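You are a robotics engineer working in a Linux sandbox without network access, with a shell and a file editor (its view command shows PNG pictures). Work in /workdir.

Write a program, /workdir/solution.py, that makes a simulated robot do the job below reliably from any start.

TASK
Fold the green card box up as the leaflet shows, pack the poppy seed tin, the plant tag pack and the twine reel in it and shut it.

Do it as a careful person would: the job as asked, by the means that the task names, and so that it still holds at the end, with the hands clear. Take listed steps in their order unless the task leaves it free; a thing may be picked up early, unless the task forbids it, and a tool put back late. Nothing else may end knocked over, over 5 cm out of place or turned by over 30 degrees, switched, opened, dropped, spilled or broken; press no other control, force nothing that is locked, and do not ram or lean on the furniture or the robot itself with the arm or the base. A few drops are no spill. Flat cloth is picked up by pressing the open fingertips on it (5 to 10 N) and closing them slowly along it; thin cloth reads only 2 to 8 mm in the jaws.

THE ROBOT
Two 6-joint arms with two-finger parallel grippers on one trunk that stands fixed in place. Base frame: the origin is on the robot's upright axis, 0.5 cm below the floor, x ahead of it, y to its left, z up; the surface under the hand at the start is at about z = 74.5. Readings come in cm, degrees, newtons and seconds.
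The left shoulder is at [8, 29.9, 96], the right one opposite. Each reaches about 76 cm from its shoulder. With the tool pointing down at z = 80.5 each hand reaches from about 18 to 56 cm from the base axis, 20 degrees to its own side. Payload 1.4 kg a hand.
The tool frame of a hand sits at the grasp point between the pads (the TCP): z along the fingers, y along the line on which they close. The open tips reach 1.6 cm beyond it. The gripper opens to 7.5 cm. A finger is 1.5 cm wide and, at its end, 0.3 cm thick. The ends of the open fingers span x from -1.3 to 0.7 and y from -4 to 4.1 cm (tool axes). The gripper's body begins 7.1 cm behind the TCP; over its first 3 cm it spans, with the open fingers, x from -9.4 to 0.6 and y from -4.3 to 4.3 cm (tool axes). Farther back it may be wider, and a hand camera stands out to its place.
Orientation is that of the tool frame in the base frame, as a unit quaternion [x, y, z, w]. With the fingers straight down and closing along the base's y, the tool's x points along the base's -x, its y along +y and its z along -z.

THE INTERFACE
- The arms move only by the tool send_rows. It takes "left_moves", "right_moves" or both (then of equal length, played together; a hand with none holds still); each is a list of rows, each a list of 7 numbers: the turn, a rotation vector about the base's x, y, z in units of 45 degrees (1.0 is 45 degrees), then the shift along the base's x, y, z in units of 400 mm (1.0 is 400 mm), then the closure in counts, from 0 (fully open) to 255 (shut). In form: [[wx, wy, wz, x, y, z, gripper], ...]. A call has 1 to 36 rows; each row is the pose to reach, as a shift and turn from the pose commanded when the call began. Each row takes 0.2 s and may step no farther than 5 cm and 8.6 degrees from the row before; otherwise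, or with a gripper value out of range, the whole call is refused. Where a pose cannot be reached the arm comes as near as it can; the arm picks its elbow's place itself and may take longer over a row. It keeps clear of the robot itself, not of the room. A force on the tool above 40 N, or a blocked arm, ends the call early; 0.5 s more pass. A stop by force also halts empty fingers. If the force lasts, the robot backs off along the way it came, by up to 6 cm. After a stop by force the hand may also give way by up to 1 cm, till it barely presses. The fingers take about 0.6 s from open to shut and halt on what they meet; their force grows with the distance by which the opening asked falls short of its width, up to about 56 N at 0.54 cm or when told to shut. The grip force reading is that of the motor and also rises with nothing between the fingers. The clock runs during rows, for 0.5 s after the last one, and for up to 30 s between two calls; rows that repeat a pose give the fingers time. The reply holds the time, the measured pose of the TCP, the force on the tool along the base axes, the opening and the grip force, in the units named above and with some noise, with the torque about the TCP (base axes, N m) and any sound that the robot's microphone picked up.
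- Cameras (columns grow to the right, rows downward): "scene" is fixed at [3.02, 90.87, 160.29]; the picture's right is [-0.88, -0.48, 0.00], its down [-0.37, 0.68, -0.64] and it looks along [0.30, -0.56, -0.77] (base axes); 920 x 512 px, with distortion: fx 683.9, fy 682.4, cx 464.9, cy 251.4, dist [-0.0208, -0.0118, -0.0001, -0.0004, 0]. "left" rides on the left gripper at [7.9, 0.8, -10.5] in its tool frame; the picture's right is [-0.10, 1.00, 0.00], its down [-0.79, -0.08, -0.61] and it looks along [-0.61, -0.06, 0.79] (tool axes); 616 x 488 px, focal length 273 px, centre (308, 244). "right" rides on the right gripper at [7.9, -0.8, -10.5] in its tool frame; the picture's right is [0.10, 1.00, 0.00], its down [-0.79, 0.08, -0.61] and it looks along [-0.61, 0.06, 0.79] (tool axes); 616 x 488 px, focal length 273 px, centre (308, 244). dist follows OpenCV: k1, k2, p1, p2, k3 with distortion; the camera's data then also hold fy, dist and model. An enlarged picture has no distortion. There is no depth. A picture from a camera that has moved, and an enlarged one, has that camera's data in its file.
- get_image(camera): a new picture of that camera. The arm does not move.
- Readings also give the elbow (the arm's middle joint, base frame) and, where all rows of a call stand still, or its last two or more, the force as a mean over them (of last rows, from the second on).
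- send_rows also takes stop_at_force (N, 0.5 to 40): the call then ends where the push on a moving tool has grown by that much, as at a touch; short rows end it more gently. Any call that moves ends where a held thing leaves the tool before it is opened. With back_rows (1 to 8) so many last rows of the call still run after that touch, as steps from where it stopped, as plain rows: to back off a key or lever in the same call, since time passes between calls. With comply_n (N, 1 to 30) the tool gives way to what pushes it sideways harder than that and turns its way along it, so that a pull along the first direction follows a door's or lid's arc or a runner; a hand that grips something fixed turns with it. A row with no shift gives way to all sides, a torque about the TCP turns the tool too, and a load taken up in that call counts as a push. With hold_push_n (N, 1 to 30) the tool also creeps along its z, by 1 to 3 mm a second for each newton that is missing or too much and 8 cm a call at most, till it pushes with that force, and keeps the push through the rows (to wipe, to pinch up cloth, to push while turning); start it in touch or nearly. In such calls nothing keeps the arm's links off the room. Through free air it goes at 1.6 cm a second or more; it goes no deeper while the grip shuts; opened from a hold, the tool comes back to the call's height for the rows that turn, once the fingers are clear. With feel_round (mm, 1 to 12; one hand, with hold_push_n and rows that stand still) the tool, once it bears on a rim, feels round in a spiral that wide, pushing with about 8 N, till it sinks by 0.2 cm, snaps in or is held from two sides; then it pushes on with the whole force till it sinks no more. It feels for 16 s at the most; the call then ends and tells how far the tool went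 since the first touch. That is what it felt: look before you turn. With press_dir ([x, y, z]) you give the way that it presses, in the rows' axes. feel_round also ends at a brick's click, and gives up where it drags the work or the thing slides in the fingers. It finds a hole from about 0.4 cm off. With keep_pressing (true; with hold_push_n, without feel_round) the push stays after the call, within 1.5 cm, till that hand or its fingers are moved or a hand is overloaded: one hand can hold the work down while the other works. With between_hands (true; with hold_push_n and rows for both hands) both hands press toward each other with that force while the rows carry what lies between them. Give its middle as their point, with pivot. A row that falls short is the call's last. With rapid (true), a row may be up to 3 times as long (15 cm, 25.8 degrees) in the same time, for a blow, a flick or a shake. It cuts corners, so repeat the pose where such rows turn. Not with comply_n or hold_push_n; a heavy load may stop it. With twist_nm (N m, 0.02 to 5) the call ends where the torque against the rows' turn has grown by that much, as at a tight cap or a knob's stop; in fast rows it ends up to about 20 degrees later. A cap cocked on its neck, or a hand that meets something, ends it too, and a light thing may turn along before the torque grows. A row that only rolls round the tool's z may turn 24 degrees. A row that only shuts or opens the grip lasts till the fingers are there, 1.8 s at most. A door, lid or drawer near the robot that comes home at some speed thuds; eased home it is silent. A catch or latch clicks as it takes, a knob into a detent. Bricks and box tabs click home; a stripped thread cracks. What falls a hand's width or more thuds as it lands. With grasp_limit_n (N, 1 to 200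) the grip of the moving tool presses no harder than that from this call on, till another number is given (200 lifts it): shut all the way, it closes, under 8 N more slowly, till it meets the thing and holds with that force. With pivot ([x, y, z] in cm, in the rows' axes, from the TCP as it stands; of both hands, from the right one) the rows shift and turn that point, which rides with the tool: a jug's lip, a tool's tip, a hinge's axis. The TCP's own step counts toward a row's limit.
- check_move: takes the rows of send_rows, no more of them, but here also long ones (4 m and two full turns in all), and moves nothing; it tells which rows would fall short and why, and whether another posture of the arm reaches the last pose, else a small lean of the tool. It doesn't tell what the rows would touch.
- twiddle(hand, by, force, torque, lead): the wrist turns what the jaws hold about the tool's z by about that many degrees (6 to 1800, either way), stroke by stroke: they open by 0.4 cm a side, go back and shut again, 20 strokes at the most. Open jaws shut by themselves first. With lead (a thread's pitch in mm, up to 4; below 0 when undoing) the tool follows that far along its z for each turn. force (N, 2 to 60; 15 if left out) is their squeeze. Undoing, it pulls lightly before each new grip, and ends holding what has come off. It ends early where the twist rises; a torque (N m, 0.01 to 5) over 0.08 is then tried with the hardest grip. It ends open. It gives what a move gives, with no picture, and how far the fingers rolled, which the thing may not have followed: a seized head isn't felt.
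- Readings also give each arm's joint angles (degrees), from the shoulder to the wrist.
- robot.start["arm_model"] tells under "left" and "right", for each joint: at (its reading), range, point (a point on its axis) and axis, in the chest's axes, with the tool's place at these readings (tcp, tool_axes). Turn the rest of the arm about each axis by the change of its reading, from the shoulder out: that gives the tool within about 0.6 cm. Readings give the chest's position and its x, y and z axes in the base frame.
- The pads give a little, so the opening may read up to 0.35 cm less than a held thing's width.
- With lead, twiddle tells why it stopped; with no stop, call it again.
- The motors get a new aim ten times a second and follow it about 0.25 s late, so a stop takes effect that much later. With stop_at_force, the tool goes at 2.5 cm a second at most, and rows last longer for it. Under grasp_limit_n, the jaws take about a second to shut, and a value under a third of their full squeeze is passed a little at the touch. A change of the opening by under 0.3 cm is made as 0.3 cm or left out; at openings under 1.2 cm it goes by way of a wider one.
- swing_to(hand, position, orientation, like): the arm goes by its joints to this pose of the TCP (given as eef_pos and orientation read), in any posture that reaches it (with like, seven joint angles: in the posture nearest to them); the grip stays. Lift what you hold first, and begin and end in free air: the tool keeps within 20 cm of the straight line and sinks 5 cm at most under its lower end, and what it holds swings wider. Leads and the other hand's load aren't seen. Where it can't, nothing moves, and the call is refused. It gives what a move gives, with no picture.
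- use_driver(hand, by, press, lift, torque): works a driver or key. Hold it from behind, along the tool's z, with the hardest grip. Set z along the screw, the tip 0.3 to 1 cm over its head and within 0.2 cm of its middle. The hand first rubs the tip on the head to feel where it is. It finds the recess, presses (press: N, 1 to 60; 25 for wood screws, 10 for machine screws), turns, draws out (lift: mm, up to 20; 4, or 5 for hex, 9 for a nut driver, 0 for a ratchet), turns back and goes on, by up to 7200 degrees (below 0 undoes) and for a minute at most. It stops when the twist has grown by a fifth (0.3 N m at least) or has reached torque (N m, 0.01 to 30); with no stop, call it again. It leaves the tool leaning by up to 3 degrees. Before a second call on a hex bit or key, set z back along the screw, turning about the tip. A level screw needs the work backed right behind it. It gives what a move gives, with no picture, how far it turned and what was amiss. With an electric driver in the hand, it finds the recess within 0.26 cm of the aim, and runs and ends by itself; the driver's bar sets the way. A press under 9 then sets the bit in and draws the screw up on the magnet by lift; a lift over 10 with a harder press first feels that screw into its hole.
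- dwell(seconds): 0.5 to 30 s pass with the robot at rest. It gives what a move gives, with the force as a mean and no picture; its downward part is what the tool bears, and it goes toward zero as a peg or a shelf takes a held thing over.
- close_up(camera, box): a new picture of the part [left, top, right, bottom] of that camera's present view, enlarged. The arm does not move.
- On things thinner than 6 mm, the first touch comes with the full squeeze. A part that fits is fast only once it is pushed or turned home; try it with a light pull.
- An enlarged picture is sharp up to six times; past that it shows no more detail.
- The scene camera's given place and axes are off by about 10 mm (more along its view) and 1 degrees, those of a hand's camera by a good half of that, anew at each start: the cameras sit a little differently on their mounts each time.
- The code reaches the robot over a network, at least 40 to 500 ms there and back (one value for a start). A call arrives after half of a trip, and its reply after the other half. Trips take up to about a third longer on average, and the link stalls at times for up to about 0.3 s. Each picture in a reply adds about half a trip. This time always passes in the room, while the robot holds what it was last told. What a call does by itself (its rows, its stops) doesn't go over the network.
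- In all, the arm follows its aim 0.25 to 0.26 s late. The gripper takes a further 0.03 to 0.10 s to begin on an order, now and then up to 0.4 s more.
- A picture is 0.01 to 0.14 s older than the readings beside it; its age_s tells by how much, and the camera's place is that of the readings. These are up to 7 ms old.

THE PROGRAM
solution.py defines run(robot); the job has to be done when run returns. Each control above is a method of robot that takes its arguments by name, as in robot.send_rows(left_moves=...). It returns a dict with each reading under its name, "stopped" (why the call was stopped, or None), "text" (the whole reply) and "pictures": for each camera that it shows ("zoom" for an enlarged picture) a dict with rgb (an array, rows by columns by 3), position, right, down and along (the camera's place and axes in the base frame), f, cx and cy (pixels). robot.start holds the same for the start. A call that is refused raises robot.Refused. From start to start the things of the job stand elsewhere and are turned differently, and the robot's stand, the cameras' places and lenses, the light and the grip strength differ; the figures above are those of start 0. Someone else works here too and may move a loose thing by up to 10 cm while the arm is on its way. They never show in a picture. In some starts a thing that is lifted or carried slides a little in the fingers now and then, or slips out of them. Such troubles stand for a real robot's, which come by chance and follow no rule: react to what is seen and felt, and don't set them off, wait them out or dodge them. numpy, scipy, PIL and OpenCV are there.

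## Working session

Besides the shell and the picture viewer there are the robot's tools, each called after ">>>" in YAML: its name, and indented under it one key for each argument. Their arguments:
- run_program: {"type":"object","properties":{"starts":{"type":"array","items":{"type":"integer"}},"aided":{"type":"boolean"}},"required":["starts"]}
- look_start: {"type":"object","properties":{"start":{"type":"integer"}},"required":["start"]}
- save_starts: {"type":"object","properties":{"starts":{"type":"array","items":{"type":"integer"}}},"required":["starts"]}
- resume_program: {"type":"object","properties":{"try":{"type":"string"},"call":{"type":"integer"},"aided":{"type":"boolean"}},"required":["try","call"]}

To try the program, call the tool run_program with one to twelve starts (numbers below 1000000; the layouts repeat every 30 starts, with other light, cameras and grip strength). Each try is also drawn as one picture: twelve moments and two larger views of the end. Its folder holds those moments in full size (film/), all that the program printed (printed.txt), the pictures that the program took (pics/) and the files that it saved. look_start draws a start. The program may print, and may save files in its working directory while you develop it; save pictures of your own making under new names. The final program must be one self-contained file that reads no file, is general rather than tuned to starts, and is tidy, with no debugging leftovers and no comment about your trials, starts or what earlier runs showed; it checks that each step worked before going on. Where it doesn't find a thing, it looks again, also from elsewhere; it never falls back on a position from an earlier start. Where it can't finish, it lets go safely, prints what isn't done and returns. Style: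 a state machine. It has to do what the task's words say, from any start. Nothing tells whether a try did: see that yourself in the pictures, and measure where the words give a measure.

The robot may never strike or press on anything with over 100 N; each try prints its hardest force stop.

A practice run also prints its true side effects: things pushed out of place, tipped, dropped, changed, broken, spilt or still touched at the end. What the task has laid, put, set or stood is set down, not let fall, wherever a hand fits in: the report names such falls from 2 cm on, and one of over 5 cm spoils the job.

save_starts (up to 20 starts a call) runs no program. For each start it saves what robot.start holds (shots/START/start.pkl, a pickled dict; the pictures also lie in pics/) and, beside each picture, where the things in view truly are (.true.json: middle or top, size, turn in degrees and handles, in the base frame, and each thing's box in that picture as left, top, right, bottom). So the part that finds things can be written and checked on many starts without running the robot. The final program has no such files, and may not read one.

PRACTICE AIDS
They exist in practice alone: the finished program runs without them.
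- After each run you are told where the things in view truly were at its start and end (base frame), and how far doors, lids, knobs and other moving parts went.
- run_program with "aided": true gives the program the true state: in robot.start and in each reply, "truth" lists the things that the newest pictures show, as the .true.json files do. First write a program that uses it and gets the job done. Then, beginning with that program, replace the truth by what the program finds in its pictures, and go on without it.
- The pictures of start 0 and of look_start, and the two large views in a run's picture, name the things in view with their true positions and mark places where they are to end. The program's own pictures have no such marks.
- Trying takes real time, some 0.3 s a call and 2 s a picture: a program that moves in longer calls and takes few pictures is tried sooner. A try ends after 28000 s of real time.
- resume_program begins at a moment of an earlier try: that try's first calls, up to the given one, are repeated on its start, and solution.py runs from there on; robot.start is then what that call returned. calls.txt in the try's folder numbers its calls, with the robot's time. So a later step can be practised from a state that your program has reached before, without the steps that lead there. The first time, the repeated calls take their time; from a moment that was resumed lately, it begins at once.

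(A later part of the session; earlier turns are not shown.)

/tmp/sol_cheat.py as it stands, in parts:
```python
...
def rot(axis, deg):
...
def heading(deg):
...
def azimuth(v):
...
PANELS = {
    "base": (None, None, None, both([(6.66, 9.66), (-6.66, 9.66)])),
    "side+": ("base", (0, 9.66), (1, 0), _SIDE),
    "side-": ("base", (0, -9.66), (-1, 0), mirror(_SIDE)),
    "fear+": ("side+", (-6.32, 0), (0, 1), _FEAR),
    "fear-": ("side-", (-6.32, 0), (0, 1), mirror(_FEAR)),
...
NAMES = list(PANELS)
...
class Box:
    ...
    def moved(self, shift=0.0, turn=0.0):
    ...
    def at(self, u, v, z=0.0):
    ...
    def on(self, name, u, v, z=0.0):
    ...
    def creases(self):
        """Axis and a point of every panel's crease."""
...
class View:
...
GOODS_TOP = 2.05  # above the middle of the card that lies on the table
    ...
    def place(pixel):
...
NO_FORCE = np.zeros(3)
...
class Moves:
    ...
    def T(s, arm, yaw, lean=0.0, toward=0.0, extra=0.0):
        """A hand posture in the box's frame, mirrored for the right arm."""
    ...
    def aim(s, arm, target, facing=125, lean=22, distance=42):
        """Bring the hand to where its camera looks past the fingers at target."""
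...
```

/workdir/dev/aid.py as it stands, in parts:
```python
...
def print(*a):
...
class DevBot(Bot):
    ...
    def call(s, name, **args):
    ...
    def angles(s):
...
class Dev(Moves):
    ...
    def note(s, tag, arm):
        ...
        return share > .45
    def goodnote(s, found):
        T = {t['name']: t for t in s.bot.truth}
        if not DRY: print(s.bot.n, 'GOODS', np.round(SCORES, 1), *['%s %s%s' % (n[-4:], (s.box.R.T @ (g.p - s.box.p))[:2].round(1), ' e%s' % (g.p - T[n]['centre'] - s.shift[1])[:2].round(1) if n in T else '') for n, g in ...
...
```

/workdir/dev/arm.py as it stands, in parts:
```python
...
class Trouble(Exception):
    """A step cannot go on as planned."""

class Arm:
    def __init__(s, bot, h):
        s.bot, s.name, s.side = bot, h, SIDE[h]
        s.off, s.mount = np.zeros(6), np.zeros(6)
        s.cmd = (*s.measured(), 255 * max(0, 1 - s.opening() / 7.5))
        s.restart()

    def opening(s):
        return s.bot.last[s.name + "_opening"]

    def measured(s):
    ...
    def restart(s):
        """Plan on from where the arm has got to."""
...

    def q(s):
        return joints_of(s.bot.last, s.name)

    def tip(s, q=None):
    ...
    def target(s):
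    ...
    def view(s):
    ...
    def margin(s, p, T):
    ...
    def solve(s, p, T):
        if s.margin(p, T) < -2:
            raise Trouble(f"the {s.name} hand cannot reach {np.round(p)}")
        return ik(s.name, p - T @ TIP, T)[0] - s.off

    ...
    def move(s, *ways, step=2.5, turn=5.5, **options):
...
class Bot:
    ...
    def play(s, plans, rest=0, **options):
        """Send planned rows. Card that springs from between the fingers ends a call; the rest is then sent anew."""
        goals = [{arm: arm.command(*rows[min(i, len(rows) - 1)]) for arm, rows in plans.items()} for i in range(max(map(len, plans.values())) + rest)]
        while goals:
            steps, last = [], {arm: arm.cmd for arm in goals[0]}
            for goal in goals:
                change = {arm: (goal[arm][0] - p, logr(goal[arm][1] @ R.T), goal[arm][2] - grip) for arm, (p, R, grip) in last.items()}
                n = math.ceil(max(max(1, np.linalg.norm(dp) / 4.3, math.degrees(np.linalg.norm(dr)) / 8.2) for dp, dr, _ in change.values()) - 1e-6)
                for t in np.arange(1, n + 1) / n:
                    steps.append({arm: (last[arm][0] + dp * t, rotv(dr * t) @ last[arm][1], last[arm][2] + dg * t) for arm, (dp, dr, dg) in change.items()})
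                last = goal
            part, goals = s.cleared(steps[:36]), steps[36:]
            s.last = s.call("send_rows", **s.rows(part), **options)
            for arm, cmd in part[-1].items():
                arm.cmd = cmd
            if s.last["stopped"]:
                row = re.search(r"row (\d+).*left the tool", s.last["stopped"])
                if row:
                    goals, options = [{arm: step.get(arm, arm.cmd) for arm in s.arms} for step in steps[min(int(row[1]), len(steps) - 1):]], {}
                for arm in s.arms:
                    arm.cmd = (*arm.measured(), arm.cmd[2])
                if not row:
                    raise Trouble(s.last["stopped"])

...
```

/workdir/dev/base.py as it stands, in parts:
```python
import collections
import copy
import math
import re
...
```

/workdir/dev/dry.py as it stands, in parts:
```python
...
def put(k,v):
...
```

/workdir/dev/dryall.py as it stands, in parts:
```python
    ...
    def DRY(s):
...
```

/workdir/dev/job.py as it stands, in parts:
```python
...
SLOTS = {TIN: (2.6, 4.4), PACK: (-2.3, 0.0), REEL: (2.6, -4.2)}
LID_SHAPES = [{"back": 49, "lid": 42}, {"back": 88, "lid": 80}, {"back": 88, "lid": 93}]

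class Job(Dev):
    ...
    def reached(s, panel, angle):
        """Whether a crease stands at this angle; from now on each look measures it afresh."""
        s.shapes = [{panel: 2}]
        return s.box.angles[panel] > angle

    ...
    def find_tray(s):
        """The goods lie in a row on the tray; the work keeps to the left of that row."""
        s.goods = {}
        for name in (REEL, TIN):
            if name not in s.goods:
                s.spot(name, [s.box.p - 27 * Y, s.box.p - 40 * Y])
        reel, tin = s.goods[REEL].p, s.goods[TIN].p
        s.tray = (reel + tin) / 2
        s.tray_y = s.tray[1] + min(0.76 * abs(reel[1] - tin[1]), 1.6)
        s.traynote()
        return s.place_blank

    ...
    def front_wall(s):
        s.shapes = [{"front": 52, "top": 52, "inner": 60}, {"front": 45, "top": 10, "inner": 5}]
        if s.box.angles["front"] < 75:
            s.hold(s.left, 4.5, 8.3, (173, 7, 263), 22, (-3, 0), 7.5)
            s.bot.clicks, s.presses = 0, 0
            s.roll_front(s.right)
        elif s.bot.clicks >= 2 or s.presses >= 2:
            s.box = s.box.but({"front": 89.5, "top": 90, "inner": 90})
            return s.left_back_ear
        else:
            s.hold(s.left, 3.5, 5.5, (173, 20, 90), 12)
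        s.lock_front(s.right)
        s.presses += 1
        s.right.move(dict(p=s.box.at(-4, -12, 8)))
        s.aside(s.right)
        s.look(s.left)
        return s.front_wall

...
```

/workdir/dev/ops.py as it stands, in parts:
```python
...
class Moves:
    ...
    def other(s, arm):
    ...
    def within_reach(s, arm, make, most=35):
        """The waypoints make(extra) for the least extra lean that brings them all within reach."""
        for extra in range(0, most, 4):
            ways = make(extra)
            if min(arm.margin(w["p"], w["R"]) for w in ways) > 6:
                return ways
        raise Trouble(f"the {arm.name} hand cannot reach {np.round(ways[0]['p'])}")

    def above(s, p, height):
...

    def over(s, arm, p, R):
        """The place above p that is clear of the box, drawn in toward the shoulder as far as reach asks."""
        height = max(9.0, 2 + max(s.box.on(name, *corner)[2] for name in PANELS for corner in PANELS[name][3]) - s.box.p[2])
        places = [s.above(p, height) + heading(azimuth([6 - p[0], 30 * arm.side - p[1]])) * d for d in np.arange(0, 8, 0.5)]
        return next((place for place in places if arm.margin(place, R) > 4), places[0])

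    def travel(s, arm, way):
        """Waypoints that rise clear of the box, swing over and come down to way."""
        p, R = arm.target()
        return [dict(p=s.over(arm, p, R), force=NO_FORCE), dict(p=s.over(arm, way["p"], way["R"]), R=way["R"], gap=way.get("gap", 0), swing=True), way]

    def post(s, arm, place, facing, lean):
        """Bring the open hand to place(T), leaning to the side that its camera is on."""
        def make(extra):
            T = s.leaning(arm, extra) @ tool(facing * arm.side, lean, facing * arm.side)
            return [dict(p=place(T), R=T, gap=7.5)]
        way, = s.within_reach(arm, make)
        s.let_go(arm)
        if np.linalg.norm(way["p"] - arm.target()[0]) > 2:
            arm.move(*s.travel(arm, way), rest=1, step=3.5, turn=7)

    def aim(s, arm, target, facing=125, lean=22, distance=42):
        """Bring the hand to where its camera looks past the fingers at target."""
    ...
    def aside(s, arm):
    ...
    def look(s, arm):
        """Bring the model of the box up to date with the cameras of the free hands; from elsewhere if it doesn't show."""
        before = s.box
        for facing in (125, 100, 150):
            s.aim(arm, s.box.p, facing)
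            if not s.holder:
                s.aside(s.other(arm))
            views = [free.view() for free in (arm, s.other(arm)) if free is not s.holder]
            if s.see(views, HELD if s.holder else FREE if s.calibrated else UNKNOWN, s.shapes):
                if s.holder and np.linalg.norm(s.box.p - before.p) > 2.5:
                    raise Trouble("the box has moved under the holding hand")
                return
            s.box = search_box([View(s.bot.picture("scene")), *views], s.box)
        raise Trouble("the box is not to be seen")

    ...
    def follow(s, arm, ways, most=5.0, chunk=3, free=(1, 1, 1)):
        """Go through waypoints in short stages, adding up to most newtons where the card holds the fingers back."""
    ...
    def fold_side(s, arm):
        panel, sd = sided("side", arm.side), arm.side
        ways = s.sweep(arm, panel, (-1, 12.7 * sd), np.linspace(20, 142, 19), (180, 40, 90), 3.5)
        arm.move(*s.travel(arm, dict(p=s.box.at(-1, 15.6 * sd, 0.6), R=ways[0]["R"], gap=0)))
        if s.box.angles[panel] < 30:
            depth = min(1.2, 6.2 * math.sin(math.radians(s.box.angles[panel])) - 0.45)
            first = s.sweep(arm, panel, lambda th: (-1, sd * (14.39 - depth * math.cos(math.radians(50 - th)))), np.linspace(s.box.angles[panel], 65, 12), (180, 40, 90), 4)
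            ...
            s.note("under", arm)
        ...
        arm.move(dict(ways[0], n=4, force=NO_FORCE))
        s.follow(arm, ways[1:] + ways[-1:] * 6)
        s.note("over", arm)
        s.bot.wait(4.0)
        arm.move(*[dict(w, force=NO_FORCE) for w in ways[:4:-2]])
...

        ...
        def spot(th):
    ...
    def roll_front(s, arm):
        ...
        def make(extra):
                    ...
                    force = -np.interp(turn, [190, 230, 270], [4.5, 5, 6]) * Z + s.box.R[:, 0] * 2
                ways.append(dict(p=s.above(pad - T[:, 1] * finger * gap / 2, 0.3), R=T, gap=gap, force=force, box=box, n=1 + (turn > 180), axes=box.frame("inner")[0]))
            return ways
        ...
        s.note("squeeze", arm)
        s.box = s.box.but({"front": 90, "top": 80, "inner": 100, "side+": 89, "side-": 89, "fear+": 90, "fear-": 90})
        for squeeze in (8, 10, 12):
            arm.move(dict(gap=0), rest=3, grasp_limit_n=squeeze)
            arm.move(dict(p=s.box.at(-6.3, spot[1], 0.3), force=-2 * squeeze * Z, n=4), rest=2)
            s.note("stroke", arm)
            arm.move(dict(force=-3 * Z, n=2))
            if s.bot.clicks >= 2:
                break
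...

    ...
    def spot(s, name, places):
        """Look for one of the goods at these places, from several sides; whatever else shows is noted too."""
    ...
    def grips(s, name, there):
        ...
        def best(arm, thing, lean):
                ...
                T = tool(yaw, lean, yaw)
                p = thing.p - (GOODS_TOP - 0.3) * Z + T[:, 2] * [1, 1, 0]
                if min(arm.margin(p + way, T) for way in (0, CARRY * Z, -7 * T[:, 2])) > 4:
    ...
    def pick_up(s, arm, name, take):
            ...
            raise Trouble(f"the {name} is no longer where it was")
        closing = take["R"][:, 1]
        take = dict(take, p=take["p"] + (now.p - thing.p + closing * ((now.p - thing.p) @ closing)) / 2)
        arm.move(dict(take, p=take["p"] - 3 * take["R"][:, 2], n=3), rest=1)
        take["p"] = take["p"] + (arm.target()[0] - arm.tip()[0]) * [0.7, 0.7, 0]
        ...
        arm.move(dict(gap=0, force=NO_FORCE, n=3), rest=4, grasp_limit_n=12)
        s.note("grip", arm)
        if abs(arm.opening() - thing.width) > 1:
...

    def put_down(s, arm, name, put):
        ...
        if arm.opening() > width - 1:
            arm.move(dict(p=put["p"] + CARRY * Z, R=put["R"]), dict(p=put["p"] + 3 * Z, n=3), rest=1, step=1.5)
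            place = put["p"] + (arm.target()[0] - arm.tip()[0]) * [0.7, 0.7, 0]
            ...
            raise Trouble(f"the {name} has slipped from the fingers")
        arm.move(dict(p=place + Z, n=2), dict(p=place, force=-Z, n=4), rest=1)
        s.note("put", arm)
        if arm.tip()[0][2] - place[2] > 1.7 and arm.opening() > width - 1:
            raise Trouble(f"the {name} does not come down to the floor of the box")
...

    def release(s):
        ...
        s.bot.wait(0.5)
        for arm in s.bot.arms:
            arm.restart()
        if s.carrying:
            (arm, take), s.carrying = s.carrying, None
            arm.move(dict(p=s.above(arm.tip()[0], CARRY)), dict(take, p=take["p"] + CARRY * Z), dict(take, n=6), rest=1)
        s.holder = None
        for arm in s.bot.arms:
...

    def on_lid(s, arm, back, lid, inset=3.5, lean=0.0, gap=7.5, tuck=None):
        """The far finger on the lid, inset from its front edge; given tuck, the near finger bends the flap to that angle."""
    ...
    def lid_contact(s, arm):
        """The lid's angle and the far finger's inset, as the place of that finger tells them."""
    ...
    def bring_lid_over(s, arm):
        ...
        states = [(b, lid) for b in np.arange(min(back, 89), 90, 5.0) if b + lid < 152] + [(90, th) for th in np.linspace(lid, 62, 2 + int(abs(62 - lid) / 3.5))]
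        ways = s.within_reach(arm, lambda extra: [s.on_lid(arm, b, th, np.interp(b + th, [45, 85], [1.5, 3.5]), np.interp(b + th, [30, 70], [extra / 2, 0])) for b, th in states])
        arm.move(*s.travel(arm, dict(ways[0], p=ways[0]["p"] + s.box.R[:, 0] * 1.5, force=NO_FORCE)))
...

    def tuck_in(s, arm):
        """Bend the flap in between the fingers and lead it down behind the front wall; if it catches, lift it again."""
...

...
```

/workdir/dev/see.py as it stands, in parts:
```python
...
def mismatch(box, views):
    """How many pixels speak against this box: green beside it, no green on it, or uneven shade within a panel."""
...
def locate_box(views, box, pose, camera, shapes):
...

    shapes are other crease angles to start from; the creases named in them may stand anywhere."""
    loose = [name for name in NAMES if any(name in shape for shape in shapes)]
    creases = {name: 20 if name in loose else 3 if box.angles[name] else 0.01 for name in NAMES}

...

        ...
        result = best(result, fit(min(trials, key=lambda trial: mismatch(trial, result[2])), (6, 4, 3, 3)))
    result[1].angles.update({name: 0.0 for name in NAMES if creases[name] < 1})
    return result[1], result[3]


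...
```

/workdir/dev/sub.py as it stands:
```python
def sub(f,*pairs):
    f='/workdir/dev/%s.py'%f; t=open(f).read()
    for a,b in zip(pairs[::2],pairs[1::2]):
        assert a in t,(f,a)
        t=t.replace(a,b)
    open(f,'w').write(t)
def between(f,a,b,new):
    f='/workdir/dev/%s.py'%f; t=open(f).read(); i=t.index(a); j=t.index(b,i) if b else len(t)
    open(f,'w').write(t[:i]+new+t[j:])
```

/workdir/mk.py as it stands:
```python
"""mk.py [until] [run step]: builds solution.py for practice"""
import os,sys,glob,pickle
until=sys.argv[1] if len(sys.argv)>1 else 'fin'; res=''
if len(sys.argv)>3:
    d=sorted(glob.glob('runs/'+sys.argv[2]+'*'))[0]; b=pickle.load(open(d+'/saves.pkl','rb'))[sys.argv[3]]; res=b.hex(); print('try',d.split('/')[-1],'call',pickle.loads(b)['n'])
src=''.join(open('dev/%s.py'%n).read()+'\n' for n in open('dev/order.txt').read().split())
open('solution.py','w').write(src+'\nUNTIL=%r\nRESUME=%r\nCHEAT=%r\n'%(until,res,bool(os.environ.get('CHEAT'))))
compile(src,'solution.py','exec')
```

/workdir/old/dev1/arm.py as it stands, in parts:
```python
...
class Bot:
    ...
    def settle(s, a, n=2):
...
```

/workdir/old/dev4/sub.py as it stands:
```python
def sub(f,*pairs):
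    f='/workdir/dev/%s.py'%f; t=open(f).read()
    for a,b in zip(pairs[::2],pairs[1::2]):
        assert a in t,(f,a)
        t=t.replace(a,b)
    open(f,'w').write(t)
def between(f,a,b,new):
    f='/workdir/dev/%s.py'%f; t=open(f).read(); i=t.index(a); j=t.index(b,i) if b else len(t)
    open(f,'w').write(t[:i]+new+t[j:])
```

```bash
cd /workdir; cat > /tmp/e.py <<'E'
from sub import *
sub('arm','''class Arm:
''','''class OutOfReach(Trouble):
    """A planned move is beyond the arm; nothing has moved."""


class Arm:
''','''            raise Trouble(f"the {s.name} hand cannot reach''','''            raise OutOfReach(f"the {s.name} hand cannot reach''',
'''        s.cmd = (*s.measured(), 255 * max(0, 1 - s.opening() / 7.5))
''','''        s.cmd, s.stopped = (*s.measured(), 255 * max(0, 1 - s.opening() / 7.5)), False
''','''    def q(s):
''','''    def settle(s):
        """After a stop the pose that the robot counts rows from is known only roughly; a swing to it makes it exact again."""
        if s.stopped:
            pose = dict(position=s.cmd[0].tolist(), orientation=Rot.from_matrix(s.cmd[1]).as_quat().tolist())
            with contextlib.suppress(s.bot.robot.Refused):
                s.bot.last = s.bot.call("swing_to", hand=s.name, like=[*map(float, s.bot.last[s.name + "_joint angles"])], **pose)
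                s.stopped = bool(s.bot.last["stopped"])

    def q(s):
''','''                    arm.cmd = (*arm.measured(), arm.cmd[2])
''','''                    arm.cmd, arm.stopped = (*arm.measured(), arm.cmd[2]), True
''')
sub('base','import copy\n','import contextlib\nimport copy\n')
sub('ops','''        raise Trouble(f"the {arm.name} hand cannot reach''','''        raise OutOfReach(f"the {arm.name} hand cannot reach''',
'''            arm.move(*s.travel(arm, way), rest=1, step=3.5, turn=7)
''','''            arm.move(*s.travel(arm, way), rest=1, step=3.5, turn=7)
        arm.settle()
''','''        for arm in s.bot.arms:
            arm.restart()
''','''        for arm in s.bot.arms:
            if arm.stopped:
                arm.cmd = (*arm.measured(), arm.cmd[2])
            arm.settle()
            arm.restart()
''',
'''arm.move(*s.travel(arm, dict(p=s.box.at(-1, 15.6 * sd, 0.6), R=ways[0]["R"], gap=0)))''','''arm.move(*s.travel(arm, dict(p=s.box.at(-1, 15.6 * sd, 1.8), R=ways[0]["R"], gap=0)), dict(p=s.box.at(-1, 15.6 * sd, 0.6), n=3))''',
'''        s.follow(arm, ways[1:] + ways[-1:] * 6)
        s.note("over", arm)
''','''        s.follow(arm, ways[1:10])
        s.follow(arm, [dict(w, force=w["axes"] @ [0, 0.5 * sd, 6.5]) for w in ways[10:] + ways[-1:] * 5], 3, 2, (0, 0, 1))
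        s.note("over", arm)
''','''s.above(pad - T[:, 1] * finger * gap / 2, 0.3)''','''s.above(pad - T[:, 1] * finger * gap / 2, 1.3 if turn < 90 else 0.3)''',
'''        for squeeze in (8, 10, 12):''','''        for squeeze in (8, 10):''',
'''            arm.move(dict(force=-3 * Z, n=2))
            if s.bot''','''            arm.move(dict(p=s.box.at(-6.3, spot[1], 0.9), force=-2 * Z, n=3))
            if s.bot''',
'''                s.aside(s.other(arm))
                s.aim(arm, place, facing, lean, 38)
''','''                s.aside(s.other(arm))
                with contextlib.suppress(OutOfReach):
                    s.aim(arm, place, facing, lean, 38)
''')
between('ops','    def over(s','    def post(s','''    def over(s, arm, p, R):
        """The pose above p that is clear of the box, leaning and then drawn toward the shoulder as far as reach asks."""
        height = max(9.0, 2 + max(s.box.on(name, *corner)[2] for name in PANELS for corner in PANELS[name][3]) - s.box.p[2])
        home = azimuth([6 - p[0], 30 * arm.side - p[1]])
        ways = [dict(p=s.above(p, height) + heading(home) * max(0, lean - 20) / 2, R=rot(heading(home + 90), min(lean, 20)) @ R) for lean in range(0, 37, 2)]
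        return next((way for way in ways if arm.margin(way["p"], way["R"]) > 4), ways[0])

    def travel(s, arm, way):
        """Waypoints that rise clear of the box, swing over and come down to way."""
        return [dict(s.over(arm, *arm.target()), force=NO_FORCE), dict(s.over(arm, way["p"], way["R"]), gap=way.get("gap", 0), swing=True), way]

''')
between('ops','''        arm.move(dict(take, p=take["p"] - 3 * take["R"][:, 2], n=3), rest=1)''','''        s.note("grip", arm)''','''        arm.move(dict(take, p=take["p"] - 2.7 * along, n=3), rest=1)
        take["p"] = take["p"] + 0.7 * (arm.target()[0] - arm.tip()[0])
        # The fingers close in above the tray's rim and stay off its floor, so that they don't drag it along.
        arm.move(dict(p=take["p"] - along, n=3), dict(gap=thing.width + 1.2, n=4), dict(p=take["p"], n=3), rest=1)
        s.note("land", arm)
        if arm.tip()[0][2] - take["p"][2] > 1.1:
            raise Trouble(f"a finger has come down on the {name}")
        arm.move(dict(gap=0, n=3), rest=4, grasp_limit_n=12)
''')
sub('ops','''        closing = take["R"][:, 1]
''','''        _, closing, along = take["R"].T
''','''(GOODS_TOP - 0.3) * Z''','''(GOODS_TOP - 0.6) * Z''','''dict(p=place + Z, n=2), dict(p=place, force=-Z, n=4)''','''dict(p=place + 0.7 * Z, n=2), dict(p=place - 0.3 * Z, force=-Z, n=4)''',
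'''arm.tip()[0][2] - place[2] > 1.7 and''','''arm.tip()[0][2] - place[2] > 1.3 and''','''dict(p=put["p"] + 3 * Z, n=3)''','''dict(p=put["p"] + 2.9 * Z, n=3)''')
between('ops','''        ways = s.within_reach(arm, lambda extra: [s.on_lid(arm, b, th''','''    def tuck_in''','''
        def way(back, lid, extra):
            lean = np.interp(back + lid, [30, 70], [extra / 2, 0])
            inset = 6.5 * math.tan(math.radians(min(back + lid, 60))) - 7.5 * math.sin(math.radians(lean)) - 0.9
            return s.on_lid(arm, back, lid, np.clip(inset, 0.5, np.interp(back + lid, [45, 85], [2.5, 3.5])), lean)
        ways = s.within_reach(arm, lambda extra: [way(*state, extra) for state in states])
        arm.move(*s.travel(arm, dict(ways[0], p=ways[0]["p"] + s.box.R[:, 0] * 1.5, force=NO_FORCE)))
        s.note("hook", arm)
        s.follow(arm, ways, 2, 4)
        s.note("up %.0f %.1f" % s.lid_contact(arm), arm)
        if not s.rather(ways[-1]["box"]):
            raise Trouble("the finger has lost the lid")
        s.box = ways[-1]["box"]

    def rather(s, box):
        """Whether the hands' cameras show this box rather than the one last seen."""
        views = [arm.view() for arm in s.bot.arms]
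        return mismatch(box, views) < mismatch(s.box, views)

''')
sub('aid','''    def goodnote(''','''    def rather(s, box):
        if DRY: return True
        views = [arm.view() for arm in s.bot.arms]
        m = [[round(mismatch(b, [v])) for v in views] for b in (box, s.box)]; print('RATHER', m)
        return sum(m[0]) < sum(m[1])
    def goodnote(''')
sub('see','''3 if box.angles[name] else 0.01 for''','''3 if box.angles[name] % 90 else 0.01 for''','''{name: 0.0 for name in NAMES if creases[name] < 1}''','''{name: box.angles[name] for name in NAMES if creases[name] < 1}''',
'''may stand anywhere."""''','''may stand anywhere.
    Other creases at just 0 or 90 degrees are taken to be unbent or locked."""''')
sub('job','''s.shapes = [{panel: 2}]''','''s.shapes = [{panel: 2}, {panel: 45}]''','''LID_SHAPES = [''','''LID_SHAPES = [{"back": 28, "lid": 1}, ''',
'''{"front": 89.5, "top": 90, "inner": 90}''','''dict.fromkeys(("front", "top", "inner", "fear+", "fear-"), 90)''',
'''                s.spot(name, [s.box.p - 27 * Y, s.box.p - 40 * Y])''','''                s.spot(name, [s.box.p - 27 * Y if s.tray is None else s.tray, s.box.p - 33 * Y])''')
sub('ops','''"fear+": 90, "fear-": 90}''','''"fear+": 89, "fear-": 89}''')
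E
cd dev; PYTHONPATH=. python3 /tmp/e.py; cd ..; CHEAT=1 python3 mk.py fin; OMP_NUM_THREADS=1 python3 dev/dryall.py 2>&1 | cut -c1-200 | tail -40
```

```text
find_tray box/leaf 3:0.4
place_blank l/leaf 20:-1.0 | r/tray 19:1.1,9:1.2,20:1.3,6:1.3+3 | r/plate 5:0.5,3:0.9 | box/leaf 3:0.6 | box/tray 13:0.1
left_side l/leaf 20:0.8
left_front_ear box/tray 7:0.5,5:0.5,8:0.6
right_front_ear box/tray 7:0.5,5:0.5,8:0.6
front_crease box/tray 7:0.5,5:0.5,8:0.6
front_wall box/tray 7:0.5,5:0.5,8:0.6
left_back_ear box/tray 7:0.5,5:0.5,8:0.6,23:0.6 | l/leaf 2:0.7
left_wing l/leaf 2:0.8
right_wing l/plate 4:1.3,5:1.3,8:1.3,19:1.3+26
pack_tin r/tray 23:-1.6,22:-1.4,28:-1.4,2:-1.3+15 | l/tray 19:-1.1,25:-1.1,0:-1.1,4:-1.1+7
pack_tags l/tray 19:-1.1,25:-1.0,0:-1.0,17:-0.9+2 | r/tray 2:-1.3,28:-1.2,22:-1.2,10:-1.2+20
pack_reel l/tray 4:-1.4,19:-1.0,25:-0.9,0:-0.9 | r/tray 5:-1.5,7:-1.4,1:-1.4,8:-1.4+22
shut_lid l/leaf 2:0.7 | l/ik 20:0.4,0:0.9,1:1.1 | box/leaf 28:0.3
```

```bash
cd /workdir; python3 mk.py fin
```

```text
(no output)
```

>>> run_program:
  starts: [35,18,37,58]
  aided: true

```text
start 35: the program ran to its end; ended at 1120 s after 890 calls; force stops 0; side effects: none; picture: runs/095_start35/film.png
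truly, at the start (base frame, cm): green card box middle [47.1, 33.2, 74.5], turned 25.0 degrees; poppy seed tin middle [42.0, -1.9, 75.6], turned -87.0 degrees; green card box inside top [47.1, 33.4, 74.6], turned 25.0 degrees; plant tag pack middle [49.9, -1.5, 75.7], turned -83.0 degrees; twine reel middle [57.9, -1.1, 75.7], turned -87.0 degrees; moisture meter middle [34.6, -55.1, 91.3], turned 93.0 degrees; green card box left side middle [36.2, 28.1, 74.5], turned to 0.0 degrees (shut 90.0, open 0.0); green card box left back ear middle [32.5, 36.3, 74.5], turned to 0.0 degrees (shut 90.0, open 0.0); green card box left front ear middle [40.2, 19.8, 74.5], turned to -0.0 degrees (shut 90.0, open 0.0); green card box back wall middle [43.3, 41.4, 74.5], turned to -0.0 degrees (shut 90.0, open 0.0); green card box left lid wing middle [29.7, 44.7, 74.5], turned to 0.0 degrees (shut 90.0, open 0.0); green card box front wall middle [50.9, 25.1, 74.5], turned to -0.0 degrees (shut 90.0, open 0.0); green card box lid middle [39.7, 49.1, 74.5], turned to -0.0 degrees (shut 90.0, open 0.0); green card box wall top middle [52.1, 22.6, 74.5], turned to -0.0 degrees (shut 90.0, open 0.0); green card box inner wall middle [53.2, 20.2, 74.5], turned to -0.0 degrees (shut 90.0, open 0.0); green card box right side middle [58.0, 38.3, 74.5], turned to 0.0 degrees (shut 90.0, open 0.0)
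truly, at the end (base frame, cm): green card box inside top [37.8, 18.8, 74.6], turned -89.0 degrees; moisture meter middle [34.6, -55.1, 91.3], turned 93.0 degrees; green card box left side middle [37.4, 28.5, 76.8], turned to 89.8 degrees (shut 90.0, open 0.0); green card box left lid wing middle [37.9, 27.9, 77.1], turned to 93.0 degrees (shut 90.0, open 0.0); green card box wall top middle [31.3, 18.7, 79.2], turned to 90.6 degrees (shut 90.0, open 0.0); green card box lid middle [38.4, 18.8, 78.8], turned to 95.5 degrees (shut 90.0, open 0.0); green card box front wall middle [31.0, 18.6, 76.8], turned to 89.4 degrees (shut 90.0, open 0.0); green card box lid flap middle [32.1, 18.7, 76.6], turned to 84.1 degrees (shut 90.0, open 0.0); green card box back wall middle [44.4, 19.0, 76.8], turned to 87.5 degrees (shut 90.0, open 0.0); green card box right lid wing middle [38.4, 9.7, 77.1], turned to 91.1 degrees (shut 90.0, open 0.0); green card box right side middle [37.9, 9.1, 76.8], turned to 89.8 degrees (shut 90.0, open 0.0); copper watering jug middle [13.7, -62.5, 96.6], turned -67.0 degrees; seedling tray middle [61.8, -58.0, 93.7], turned 93.0 degrees; goods tray middle [50.7, -1.5, 74.9], turned -87.0 degrees
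truly, parts that move: green card box left side turns from 90 (shut) to 0 (open) degrees: 0 at the start, 0 to 142 on the way, 89.8 at the end; green card box left back ear turns from 90 (shut) to 0 (open) degrees: 0 at the start, -16.6 to 154.6 on the way, 89.4 at the end; green card box left front ear turns from 90 (shut) to 0 (open) degrees: -0 at the start, -16.7 to 128.6 on the way, 89.6 at the end; green card box back wall turns from 90 (shut) to 0 (open) degrees: -0 at the start, -0.8 to 90.6 on the way, 87.5 at the end; green card box left lid wing turns from 90 (shut) to 0 (open) degrees: 0 at the start, 0 to 157.1 on the way, 93 at the end; green card box front wall turns from 90 (shut) to 0 (open) degrees: -0 at the start, -1.5 to 90.6 on the way, 89.4 at the end; green card box lid turns from 90 (shut) to 0 (open) degrees: -0 at the start, -0.9 to 95.6 on the way, 95.5 at the end; green card box wall top turns from 90 (shut) to 0 (open) degrees: -0 at the start, -0.1 to 98.2 on the way, 90.6 at the end
END {'place_blank': 8, 'right_front_ear': 3, 'right_back_ear': 3, 'pack_reel': 3, 'recover': 1} finish

start 18: the program ran to its end; ended at 1054 s after 812 calls; force stops 0; side effects: none; picture: runs/095_start18/film.png
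truly, at the start (base frame, cm): green card box middle [41.2, 8.8, 75.0], turned -92.0 degrees; poppy seed tin middle [31.7, -19.6, 76.2], turned -86.0 degrees; green card box inside top [41.4, 8.8, 75.2], turned -92.0 degrees; plant tag pack middle [39.7, -19.0, 76.3], turned -82.0 degrees; twine reel middle [47.7, -18.4, 76.3], turned -86.0 degrees; green card box inner wall middle [26.8, 9.3, 75.0], turned to 0.0 degrees (shut 90.0, open 0.0); green card box wall top middle [29.5, 9.2, 75.0], turned to -0.0 degrees (shut 90.0, open 0.0); green card box front wall middle [32.2, 9.1, 75.0], turned to -0.0 degrees (shut 90.0, open 0.0); goods tray middle [39.7, -19.0, 75.5], turned -86.0 degrees; green card box right front ear middle [31.6, -2.9, 75.0], turned to -0.0 degrees (shut 90.0, open 0.0); green card box right side middle [40.8, -3.2, 75.0], turned to 0.0 degrees (shut 90.0, open 0.0); green card box left front ear middle [32.3, 21.1, 75.0], turned to -0.0 degrees (shut 90.0, open 0.0); green card box left side middle [41.6, 20.8, 75.0], turned to 0.0 degrees (shut 90.0, open 0.0); green card box back wall middle [50.2, 8.5, 75.0], turned to -0.0 degrees (shut 90.0, open 0.0); green card box right back ear middle [49.8, -3.5, 75.0], turned to 0.0 degrees (shut 90.0, open 0.0); green card box left back ear middle [50.5, 20.5, 75.0], turned to 0.0 degrees (shut 90.0, open 0.0)
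truly, at the end (base frame, cm): green card box inside top [38.9, 11.8, 75.2], turned -90.0 degrees; green card box left side middle [38.7, 21.3, 77.4], turned to 91.5 degrees (shut 90.0, open 0.0); green card box left lid wing middle [39.2, 20.9, 77.7], turned to 93.4 degrees (shut 90.0, open 0.0); green card box wall top middle [32.4, 11.8, 79.7], turned to 93.5 degrees (shut 90.0, open 0.0); goods tray middle [39.5, -18.9, 75.5], turned -86.0 degrees; green card box front wall middle [32.0, 11.8, 77.4], turned to 89.4 degrees (shut 90.0, open 0.0); green card box inner wall middle [32.7, 11.8, 77.4], turned to 85.6 degrees (shut 90.0, open 0.0); green card box lid middle [39.4, 11.8, 79.4], turned to 95.5 degrees (shut 90.0, open 0.0); green card box lid flap middle [33.2, 11.8, 77.2], turned to 84.1 degrees (shut 90.0, open 0.0); green card box back wall middle [45.5, 11.8, 77.4], turned to 87.5 degrees (shut 90.0, open 0.0); moisture meter middle [25.5, -72.9, 92.0], turned 94.0 degrees; green card box right side middle [38.7, 2.1, 77.4], turned to 89.8 degrees (shut 90.0, open 0.0); seed box leaflet middle [72.1, 42.7, 88.2], turned -66.0 degrees
truly, parts that move: green card box inner wall turns from 90 (shut) to 0 (open) degrees: 0 at the start, 0 to 110.8 on the way, 85.6 at the end; green card box wall top turns from 90 (shut) to 0 (open) degrees: -0 at the start, -0 to 98.2 on the way, 93.5 at the end; green card box front wall turns from 90 (shut) to 0 (open) degrees: -0 at the start, -0 to 90.6 on the way, 89.4 at the end; green card box right front ear turns from 90 (shut) to 0 (open) degrees: -0 at the start, -14.6 to 115.6 on the way, 89.6 at the end; green card box right side turns from 90 (shut) to 0 (open) degrees: 0 at the start, 0 to 141.5 on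 the way, 89.8 at the end; green card box left front ear turns from 90 (shut) to 0 (open) degrees: -0 at the start, -11.3 to 119.8 on the way, 89.6 at the end; green card box left side turns from 90 (shut) to 0 (open) degrees: 0 at the start, 0 to 139.9 on the way, 91.5 at the end; green card box back wall turns from 90 (shut) to 0 (open) degrees: -0 at the start, -0.9 to 90.6 on the way, 87.5 at the end
END {'place_blank': 3} finish

start 37: the program ran to its end; ended at 1179 s after 761 calls; force stops 0; side effects: none; picture: runs/095_start37/film.png
truly, at the start (base frame, cm): green card box middle [50.1, 26.8, 74.4], turned -94.0 degrees; poppy seed tin middle [41.1, -3.1, 75.6], turned -86.0 degrees; green card box inside top [50.3, 26.8, 74.5], turned -94.0 degrees; plant tag pack middle [49.0, -2.5, 75.5], turned -82.0 degrees; twine reel middle [56.9, -1.9, 75.7], turned -86.0 degrees; moisture meter middle [34.9, -56.4, 91.3], turned 94.0 degrees; green card box inner wall middle [35.8, 27.7, 74.4], turned to 0.0 degrees (shut 90.0, open 0.0); green card box wall top middle [38.4, 27.6, 74.4], turned to -0.0 degrees (shut 90.0, open 0.0); green card box right front ear middle [40.0, 15.4, 74.4], turned to -0.0 degrees (shut 90.0, open 0.0); green card box front wall middle [41.1, 27.4, 74.4], turned to -0.0 degrees (shut 90.0, open 0.0); copper watering jug middle [14.2, -64.3, 96.5], turned -66.0 degrees; green card box right side middle [49.3, 14.8, 74.4], turned to 0.0 degrees (shut 90.0, open 0.0); green card box left front ear middle [41.7, 39.4, 74.4], turned to -0.0 degrees (shut 90.0, open 0.0); green card box left side middle [50.9, 38.8, 74.4], turned to 0.0 degrees (shut 90.0, open 0.0); green card box right back ear middle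 [58.2, 14.2, 74.4], turned to 0.0 degrees (shut 90.0, open 0.0); green card box back wall middle [59.1, 26.2, 74.4], turned to -0.0 degrees (shut 90.0, open 0.0)
truly, at the end (base frame, cm): moisture meter middle [34.9, -56.4, 91.3], turned 94.0 degrees; green card box left side middle [37.4, 27.5, 76.8], turned to 91.3 degrees (shut 90.0, open 0.0); green card box left lid wing middle [37.9, 27.0, 77.0], turned to 93.2 degrees (shut 90.0, open 0.0); green card box wall top middle [31.3, 17.7, 79.1], turned to 92.9 degrees (shut 90.0, open 0.0); green card box lid middle [38.4, 17.9, 78.8], turned to 95.5 degrees (shut 90.0, open 0.0); green card box front wall middle [31.0, 17.7, 76.8], turned to 89.4 degrees (shut 90.0, open 0.0); green card box inner wall middle [31.7, 17.7, 76.7], turned to 86.2 degrees (shut 90.0, open 0.0); green card box lid flap middle [32.2, 17.8, 76.5], turned to 84.1 degrees (shut 90.0, open 0.0); green card box back wall middle [44.4, 18.1, 76.8], turned to 87.5 degrees (shut 90.0, open 0.0); green card box right side middle [37.9, 8.2, 76.8], turned to 89.8 degrees (shut 90.0, open 0.0); copper watering jug middle [14.2, -64.3, 96.5], turned -66.0 degrees; goods tray middle [49.1, -2.5, 74.8], turned -86.0 degrees; seedling tray middle [62.2, -58.7, 93.7], turned 94.0 degrees
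truly, parts that move: green card box inner wall turns from 90 (shut) to 0 (open) degrees: 0 at the start, 0 to 109.3 on the way, 86.2 at the end; green card box wall top turns from 90 (shut) to 0 (open) degrees: -0 at the start, -0 to 98.3 on the way, 92.9 at the end; green card box right front ear turns from 90 (shut) to 0 (open) degrees: -0 at the start, -11.2 to 108.9 on the way, 89.6 at the end; green card box front wall turns from 90 (shut) to 0 (open) degrees: -0 at the start, -0 to 90.6 on the way, 89.4 at the end; green card box right side turns from 90 (shut) to 0 (open) degrees: 0 at the start, 0 to 139.8 on the way, 89.8 at the end; green card box left front ear turns from 90 (shut) to 0 (open) degrees: -0 at the start, -21.5 to 126.3 on the way, 89.6 at the end; green card box left side turns from 90 (shut) to 0 (open) degrees: 0 at the start, 0 to 143.9 on the way, 91.3 at the end; green card box right back ear turns from 90 (shut) to 0 (open) degrees: 0 at the start, -11.1 to 154.4 on the way, 89.5 at the end
END {'place_blank': 4} finish

start 58: the program ran to its end; ended at 1136 s after 775 calls; force stops 1, the hardest at 40 N; side effects: none; picture: runs/095_start58/film.png
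truly, at the start (base frame, cm): green card box middle [40.0, 6.4, 75.0], turned -91.0 degrees; poppy seed tin middle [28.1, -20.3, 76.2], turned -92.0 degrees; green card box inside top [40.1, 6.4, 75.1], turned -91.0 degrees; plant tag pack middle [36.7, -20.7, 76.1], turned -88.0 degrees; twine reel middle [45.2, -21.0, 76.2], turned -92.0 degrees; green card box wall top middle [28.3, 6.6, 75.0], turned to -0.0 degrees (shut 90.0, open 0.0); green card box inner wall middle [25.6, 6.6, 75.0], turned to 0.0 degrees (shut 90.0, open 0.0); green card box front wall middle [30.9, 6.6, 75.0], turned to -0.0 degrees (shut 90.0, open 0.0); green card box right front ear middle [30.6, -5.4, 75.0], turned to -0.0 degrees (shut 90.0, open 0.0); green card box left front ear middle [30.9, 18.6, 75.0], turned to -0.0 degrees (shut 90.0, open 0.0); green card box right side middle [39.8, -5.6, 75.0], turned to 0.0 degrees (shut 90.0, open 0.0); green card box left side middle [40.2, 18.4, 75.0], turned to 0.0 degrees (shut 90.0, open 0.0); goods tray middle [36.7, -20.7, 75.4], turned -92.0 degrees; green card box back wall middle [49.0, 6.3, 75.0], turned to -0.0 degrees (shut 90.0, open 0.0); green card box right back ear middle [48.8, -5.7, 75.0], turned to 0.0 degrees (shut 90.0, open 0.0); green card box left back ear middle [49.1, 18.3, 75.0], turned to 0.0 degrees (shut 90.0, open 0.0)
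truly, at the end (base frame, cm): green card box inside top [38.8, 10.2, 75.1], turned -93.0 degrees; green card box left side middle [39.1, 19.8, 77.3], turned to 91.3 degrees (shut 90.0, open 0.0); green card box left lid wing middle [39.6, 19.3, 77.6], turned to 93.2 degrees (shut 90.0, open 0.0); green card box wall top middle [32.3, 10.5, 79.6], turned to 94.6 degrees (shut 90.0, open 0.0); goods tray middle [36.7, -20.7, 75.4], turned -92.0 degrees; green card box front wall middle [32.0, 10.5, 77.3], turned to 89.4 degrees (shut 90.0, open 0.0); green card box lid middle [39.3, 10.2, 79.3], turned to 95.5 degrees (shut 90.0, open 0.0); green card box inner wall middle [32.7, 10.5, 77.3], turned to 84.5 degrees (shut 90.0, open 0.0); green card box lid flap middle [33.1, 10.5, 77.1], turned to 84.1 degrees (shut 90.0, open 0.0); green card box back wall middle [45.4, 9.8, 77.3], turned to 87.5 degrees (shut 90.0, open 0.0); moisture meter middle [16.6, -72.6, 91.9], turned 88.0 degrees; seed box leaflet middle [63.7, 41.8, 88.1], turned -94.0 degrees; green card box right side middle [38.1, 0.5, 77.3], turned to 89.8 degrees (shut 90.0, open 0.0)
truly, parts that move: green card box wall top turns from 90 (shut) to 0 (open) degrees: -0 at the start, -0 to 98.4 on the way, 94.6 at the end; green card box inner wall turns from 90 (shut) to 0 (open) degrees: 0 at the start, 0 to 109.4 on the way, 84.5 at the end; green card box front wall turns from 90 (shut) to 0 (open) degrees: -0 at the start, -0 to 90.6 on the way, 89.4 at the end; green card box right front ear turns from 90 (shut) to 0 (open) degrees: -0 at the start, -9.8 to 127.6 on the way, 89.6 at the end; green card box left front ear turns from 90 (shut) to 0 (open) degrees: -0 at the start, -11.9 to 122.5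 on the way, 89.6 at the end; green card box right side turns from 90 (shut) to 0 (open) degrees: 0 at the start, 0 to 139.2 on the way, 89.8 at the end; green card box left side turns from 90 (shut) to 0 (open) degrees: 0 at the start, 0 to 140.2 on the way, 91.3 at the end; green card box back wall turns from 90 (shut) to 0 (open) degrees: -0 at the start, -0.8 to 90.6 on the way, 87.5 at the end
END {'place_blank': 3, 'front_wall': 4, 'recover': 1} finish
```

```bash
cd /workdir; mkdir -p old/dev5; cp dev/*.py old/dev5/; python3 an.py 095 | head -60; python3 /tmp/s.py 095; grep -h RATHER runs/095*/notes.txt; python3 /tmp/t.py 095 35 18 37 58
```

```text
# 095_start18
   finish END {'place_blank': 3} finish
# 095_start35
   == right_front_ear 3 365 t 402.8
   == right_back_ear 3 551 t 620.5
   pack_reel FAIL pack_reel 757 Trouble('the twine reel is no longer where it was')
   == pack_reel 3 806 t 1022.9
   finish END {'place_blank': 8, 'right_front_ear': 3, 'right_back_ear': 3, 'pack_reel': 3, 'recover': 1} finish
# 095_start37
   finish END {'place_blank': 4} finish
# 095_start58
   front_wall TEXT 338 ['stopped in row 5 (right hand): the force on the tool passed its limit at 40 N (the readings are from after the stop)']
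   front_wall FAIL front_wall 338 Trouble('stopped in row 5 (right hand): the force on the tool passed its limit at 40 N (the readings are from after the stop); the
   == front_wall 3 380 t 489.4
   == front_wall 4 403 t 521.0
   finish END {'place_blank': 3, 'front_wall': 4, 'recover': 1} finish
095_18 r y7 lean 41 37:2.8 54:2.9 60:2.9 93:3.1 112:4.1 121:4.0 131:3.9 137:3.9 ['side- 141']
095_18 l y6 lean 41 38:2.9 55:3.1 62:3.0 93:3.0 112:3.7 124:3.6 131:3.6 ['side+ 140']
095_35 r y23 lean 42 47:2.8 58:2.9 90:3.0 115:4.4 123:4.3 129:4.3 136:4.2 ['side- 140']
095_35 l y23 lean 42 34:3.2 56:3.0 63:3.0 97:3.2 117:3.8 124:3.8 134:3.6 ['side+ 142']
095_37 r y22 lean 43 43:2.9 59:3.0 98:3.5 116:5.0 131:4.9 138:4.8 ['side- 140']
095_37 l y21 lean 41 6:3.6 42:2.7 54:3.0 65:3.0 105:3.7 115:3.7 124:3.7 133:3.5 ['side+ 143']
095_58 r y5 lean 41 32:2.8 55:2.9 64:2.9 93:3.1 112:3.8 122:3.8 132:3.7 ['side- 139']
095_58 l y4 lean 40 35:2.9 57:2.9 87:2.9 103:2.9 121:3.0 128:2.9 135:2.9 ['side+ 140']
RATHER [[5902, 1600], [15313, 2785]]
RATHER [[5491, 1666], [15333, 2519]]
RATHER [[5294, 1853], [16361, 2898]]
RATHER [[6988, 1002], [16860, 2032]]
35 tin/land(0.4,0.1) tin/grip(0.3,0.0)
18 tin/grip(-0.2,0.1)
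37
58
```

```bash
cd /workdir; sed -i 's/\[0, 0.5 \* sd, 6.5\]/[0, 0, 6]/' dev/ops.py; f(){ sed -n "/^== $2 /,\$p" runs/095_start$1/notes.txt | head -$3 | sed -E 's/  +/ /g; s/\[ /[/g' | cut -c1-165; }; f 35 'right_front_ear 1' 7; f 35 'right_back_ear 1' 7; f 35 'pack_reel 1' 12; f 58 'front_wall 1' 24
```

```text
== right_front_ear 1 317 t 343.8
335 ear r [-5. -4. 2.9] e [-0.1 -0.1 0.2] F [-5 -5 0] g 3.01 side+ 84 fear+ 74 fear- 50
341 LOOK 14 0.70 [44. 19.6] 0 err [-0.1 0.1] 0.0 fear- 39/38
== right_front_ear 2 341 t 374.0
359 ear r [-4.4 -3.5 4.7] e [0.1 1. 1.2] F [-4 -3 1] g 3.01 side- 82 fear- 110 box (43.9, 19.4, 0.0, 0)
365 LOOK 15 0.74 [43.8 19.7] 0 err [-0.2 0.2] 0.2 fear- 64/63
== right_front_ear 3 365 t 402.8
== right_back_ear 1 495 t 559.7
517 ear r [4.5 -6.4 2.3] e [0.5 -0.2 -0. ] F [4 3 1] g 0.0 bear+ 90 bear- 128 box (34.4, 19.9, -3.0, 0)
523 LOOK 20 0.76 [34.7 20.3] -3 err [0.1 0.4] -0.5 bear- 74/74
== right_back_ear 2 523 t 591.0
545 ear r [4.1 -6.5 2.6] e [0.3 0.1 0.1] F [4 4 0] g 0.0 bear- 144
551 LOOK 21 0.76 [34.6 20.4] -3 err [0. 0.5] -0.5 bear- 85/84
== right_back_ear 3 551 t 620.5
== pack_reel 1 747 t 953.9
752 GOODS [0. 1.2] reel [23.3 -18.8] e[-0.7 -0.1]
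GRIP right 30 1.8 yaw -136 1.5 yaw 174 [3.8 -4.2 0.6]
757 GOODS [0. 1.3] reel [18.1 -18.7] e[-0.4 -0.3]
FAIL pack_reel 757 Trouble('the twine reel is no longer where it was')
== recover 1 757 t 966.0
774 LOOK 31 0.74 [34.7 18.2] -1 err [-0.3 -0.1] -0.5 
== pack_reel 2 774 t 982.2
779 GOODS [0. 1.2] reel [15.9 -18.5] e[-0.7 -0.2]
GRIP left 20 1.8 yaw 130 1.5 yaw 168 [2.9 -4.3 0.6]
784 GOODS [0. 1.3] reel [17.4 -18.7] e[0.8 -0.4]
788 land l [17.6 -18.8 1.1] e [0.5 -0.3 0.6] F [-6 4 0] g 5.26 lid -1 box (34.8, 18.3, -1.0, 0)
== front_wall 1 298 t 388.1
310 clamp l [3.7 6.7 0.1] e [-0.8 -0.5 -0.7] F [2 2 22] g 5.44 top 7 inner 6 front 78 fear- 85 fear+ 89 side+ 92 back 0 bear+ 1 box (43.2, -0.4, -5.0, 0)
TEXT 320 ['stopped in row 13 (right hand): left']
322 roll r [-5.2 -5. 2.5] e [0.3 0.3 0.5] F [-2 -1 10] g 2.66 top 98 inner 47 front 90 fear- 90 fear+ 90 side- 90 side+ 91
324 low r [-5.4 -5.4 1.2] e [0. -0.1 -0.8] F [1 1 7] g 2.66 inner 57
326 squeeze r [-6.3 -5.3 1.1] e [0. 0. 0.5] F [0 -3 15] g 0.9 top 71 inner 109 side+ 90
330 stroke r [-6.4 -5.6 0.7] e [-0.1 -0.3 0.4] F [-3 -3 26] g 0.9 top 80 inner 101
TEXT 338 ['stopped in row 5 (right hand): the force on the tool passed its limit at 40 N (the readings are from after the stop)']
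FAIL front_wall 338 Trouble('stopped in row 5 (right hand): the force on the tool passed its limit at 40 N (the readings are from after the stop); the commanded pose
== recover 1 338 t 436.8
357 LOOK 11 0.71 [43.3 1.1] -2 err [0.1 0.1] 0.3 front 80/90 top 88/81 inner 73/98
== front_wall 2 357 t 457.8
363 press r [-3.8 -2.9 3.2] e [-0.1 -0. -0. ] F [1 -2 13] g 0.0 top 81 inner 98 box (43.2, -0.3, -5.0, 0)
365 press r [-4.1 -3.4 2.7] e [-0.4 -0.5 -0.5] F [3 -1 21] g 0.0 top 94 inner 85 front 89
367 press r [-4.3 -3.7 2.2] e [-0.6 -0.8 -1. ] F [5 1 26] g 0.0 top 95 inner 84
380 LOOK 12 0.76 [43.4 1.1] -3 err [0.3 0.1] -0.1 fear+ 84/90 front 88/89 top 68/95 inner 90/84
== front_wall 3 380 t 489.4
386 press r [-4. -2.9 2.9] e [-0.2 -0. -0.3] F [0 0 12] g 0.0
388 press r [-4.2 -3.3 2.7] e [-0.5 -0.4 -0.5] F [3 -2 22] g 0.0
390 press r [-4.4 -3.7 2.2] e [-0.7 -0.8 -1. ] F [6 1 28] g 0.0
403 LOOK 13 0.72 [43.4 1.2] -3 err [0.3 0.2] 0.2 fear+ 84/90 front 88/89 top 72/95 inner 80/84
== front_wall 4 403 t 521.0
== left_back_ear 1 403 t 521.0
407 pinch l [-0.2 -9.2 2.5] e [-0.2 0.4 0. ] F [4 -5 4] g 0.26 side- 92 box (43.0, 0.4, -5.0, 0)
```

```bash
cd /workdir; sed -i 's/force=-2 \* squeeze \* Z, n=4/force=-16 * Z, n=4/' dev/ops.py; python3 mk.py fin
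```

```text
(no output)
```

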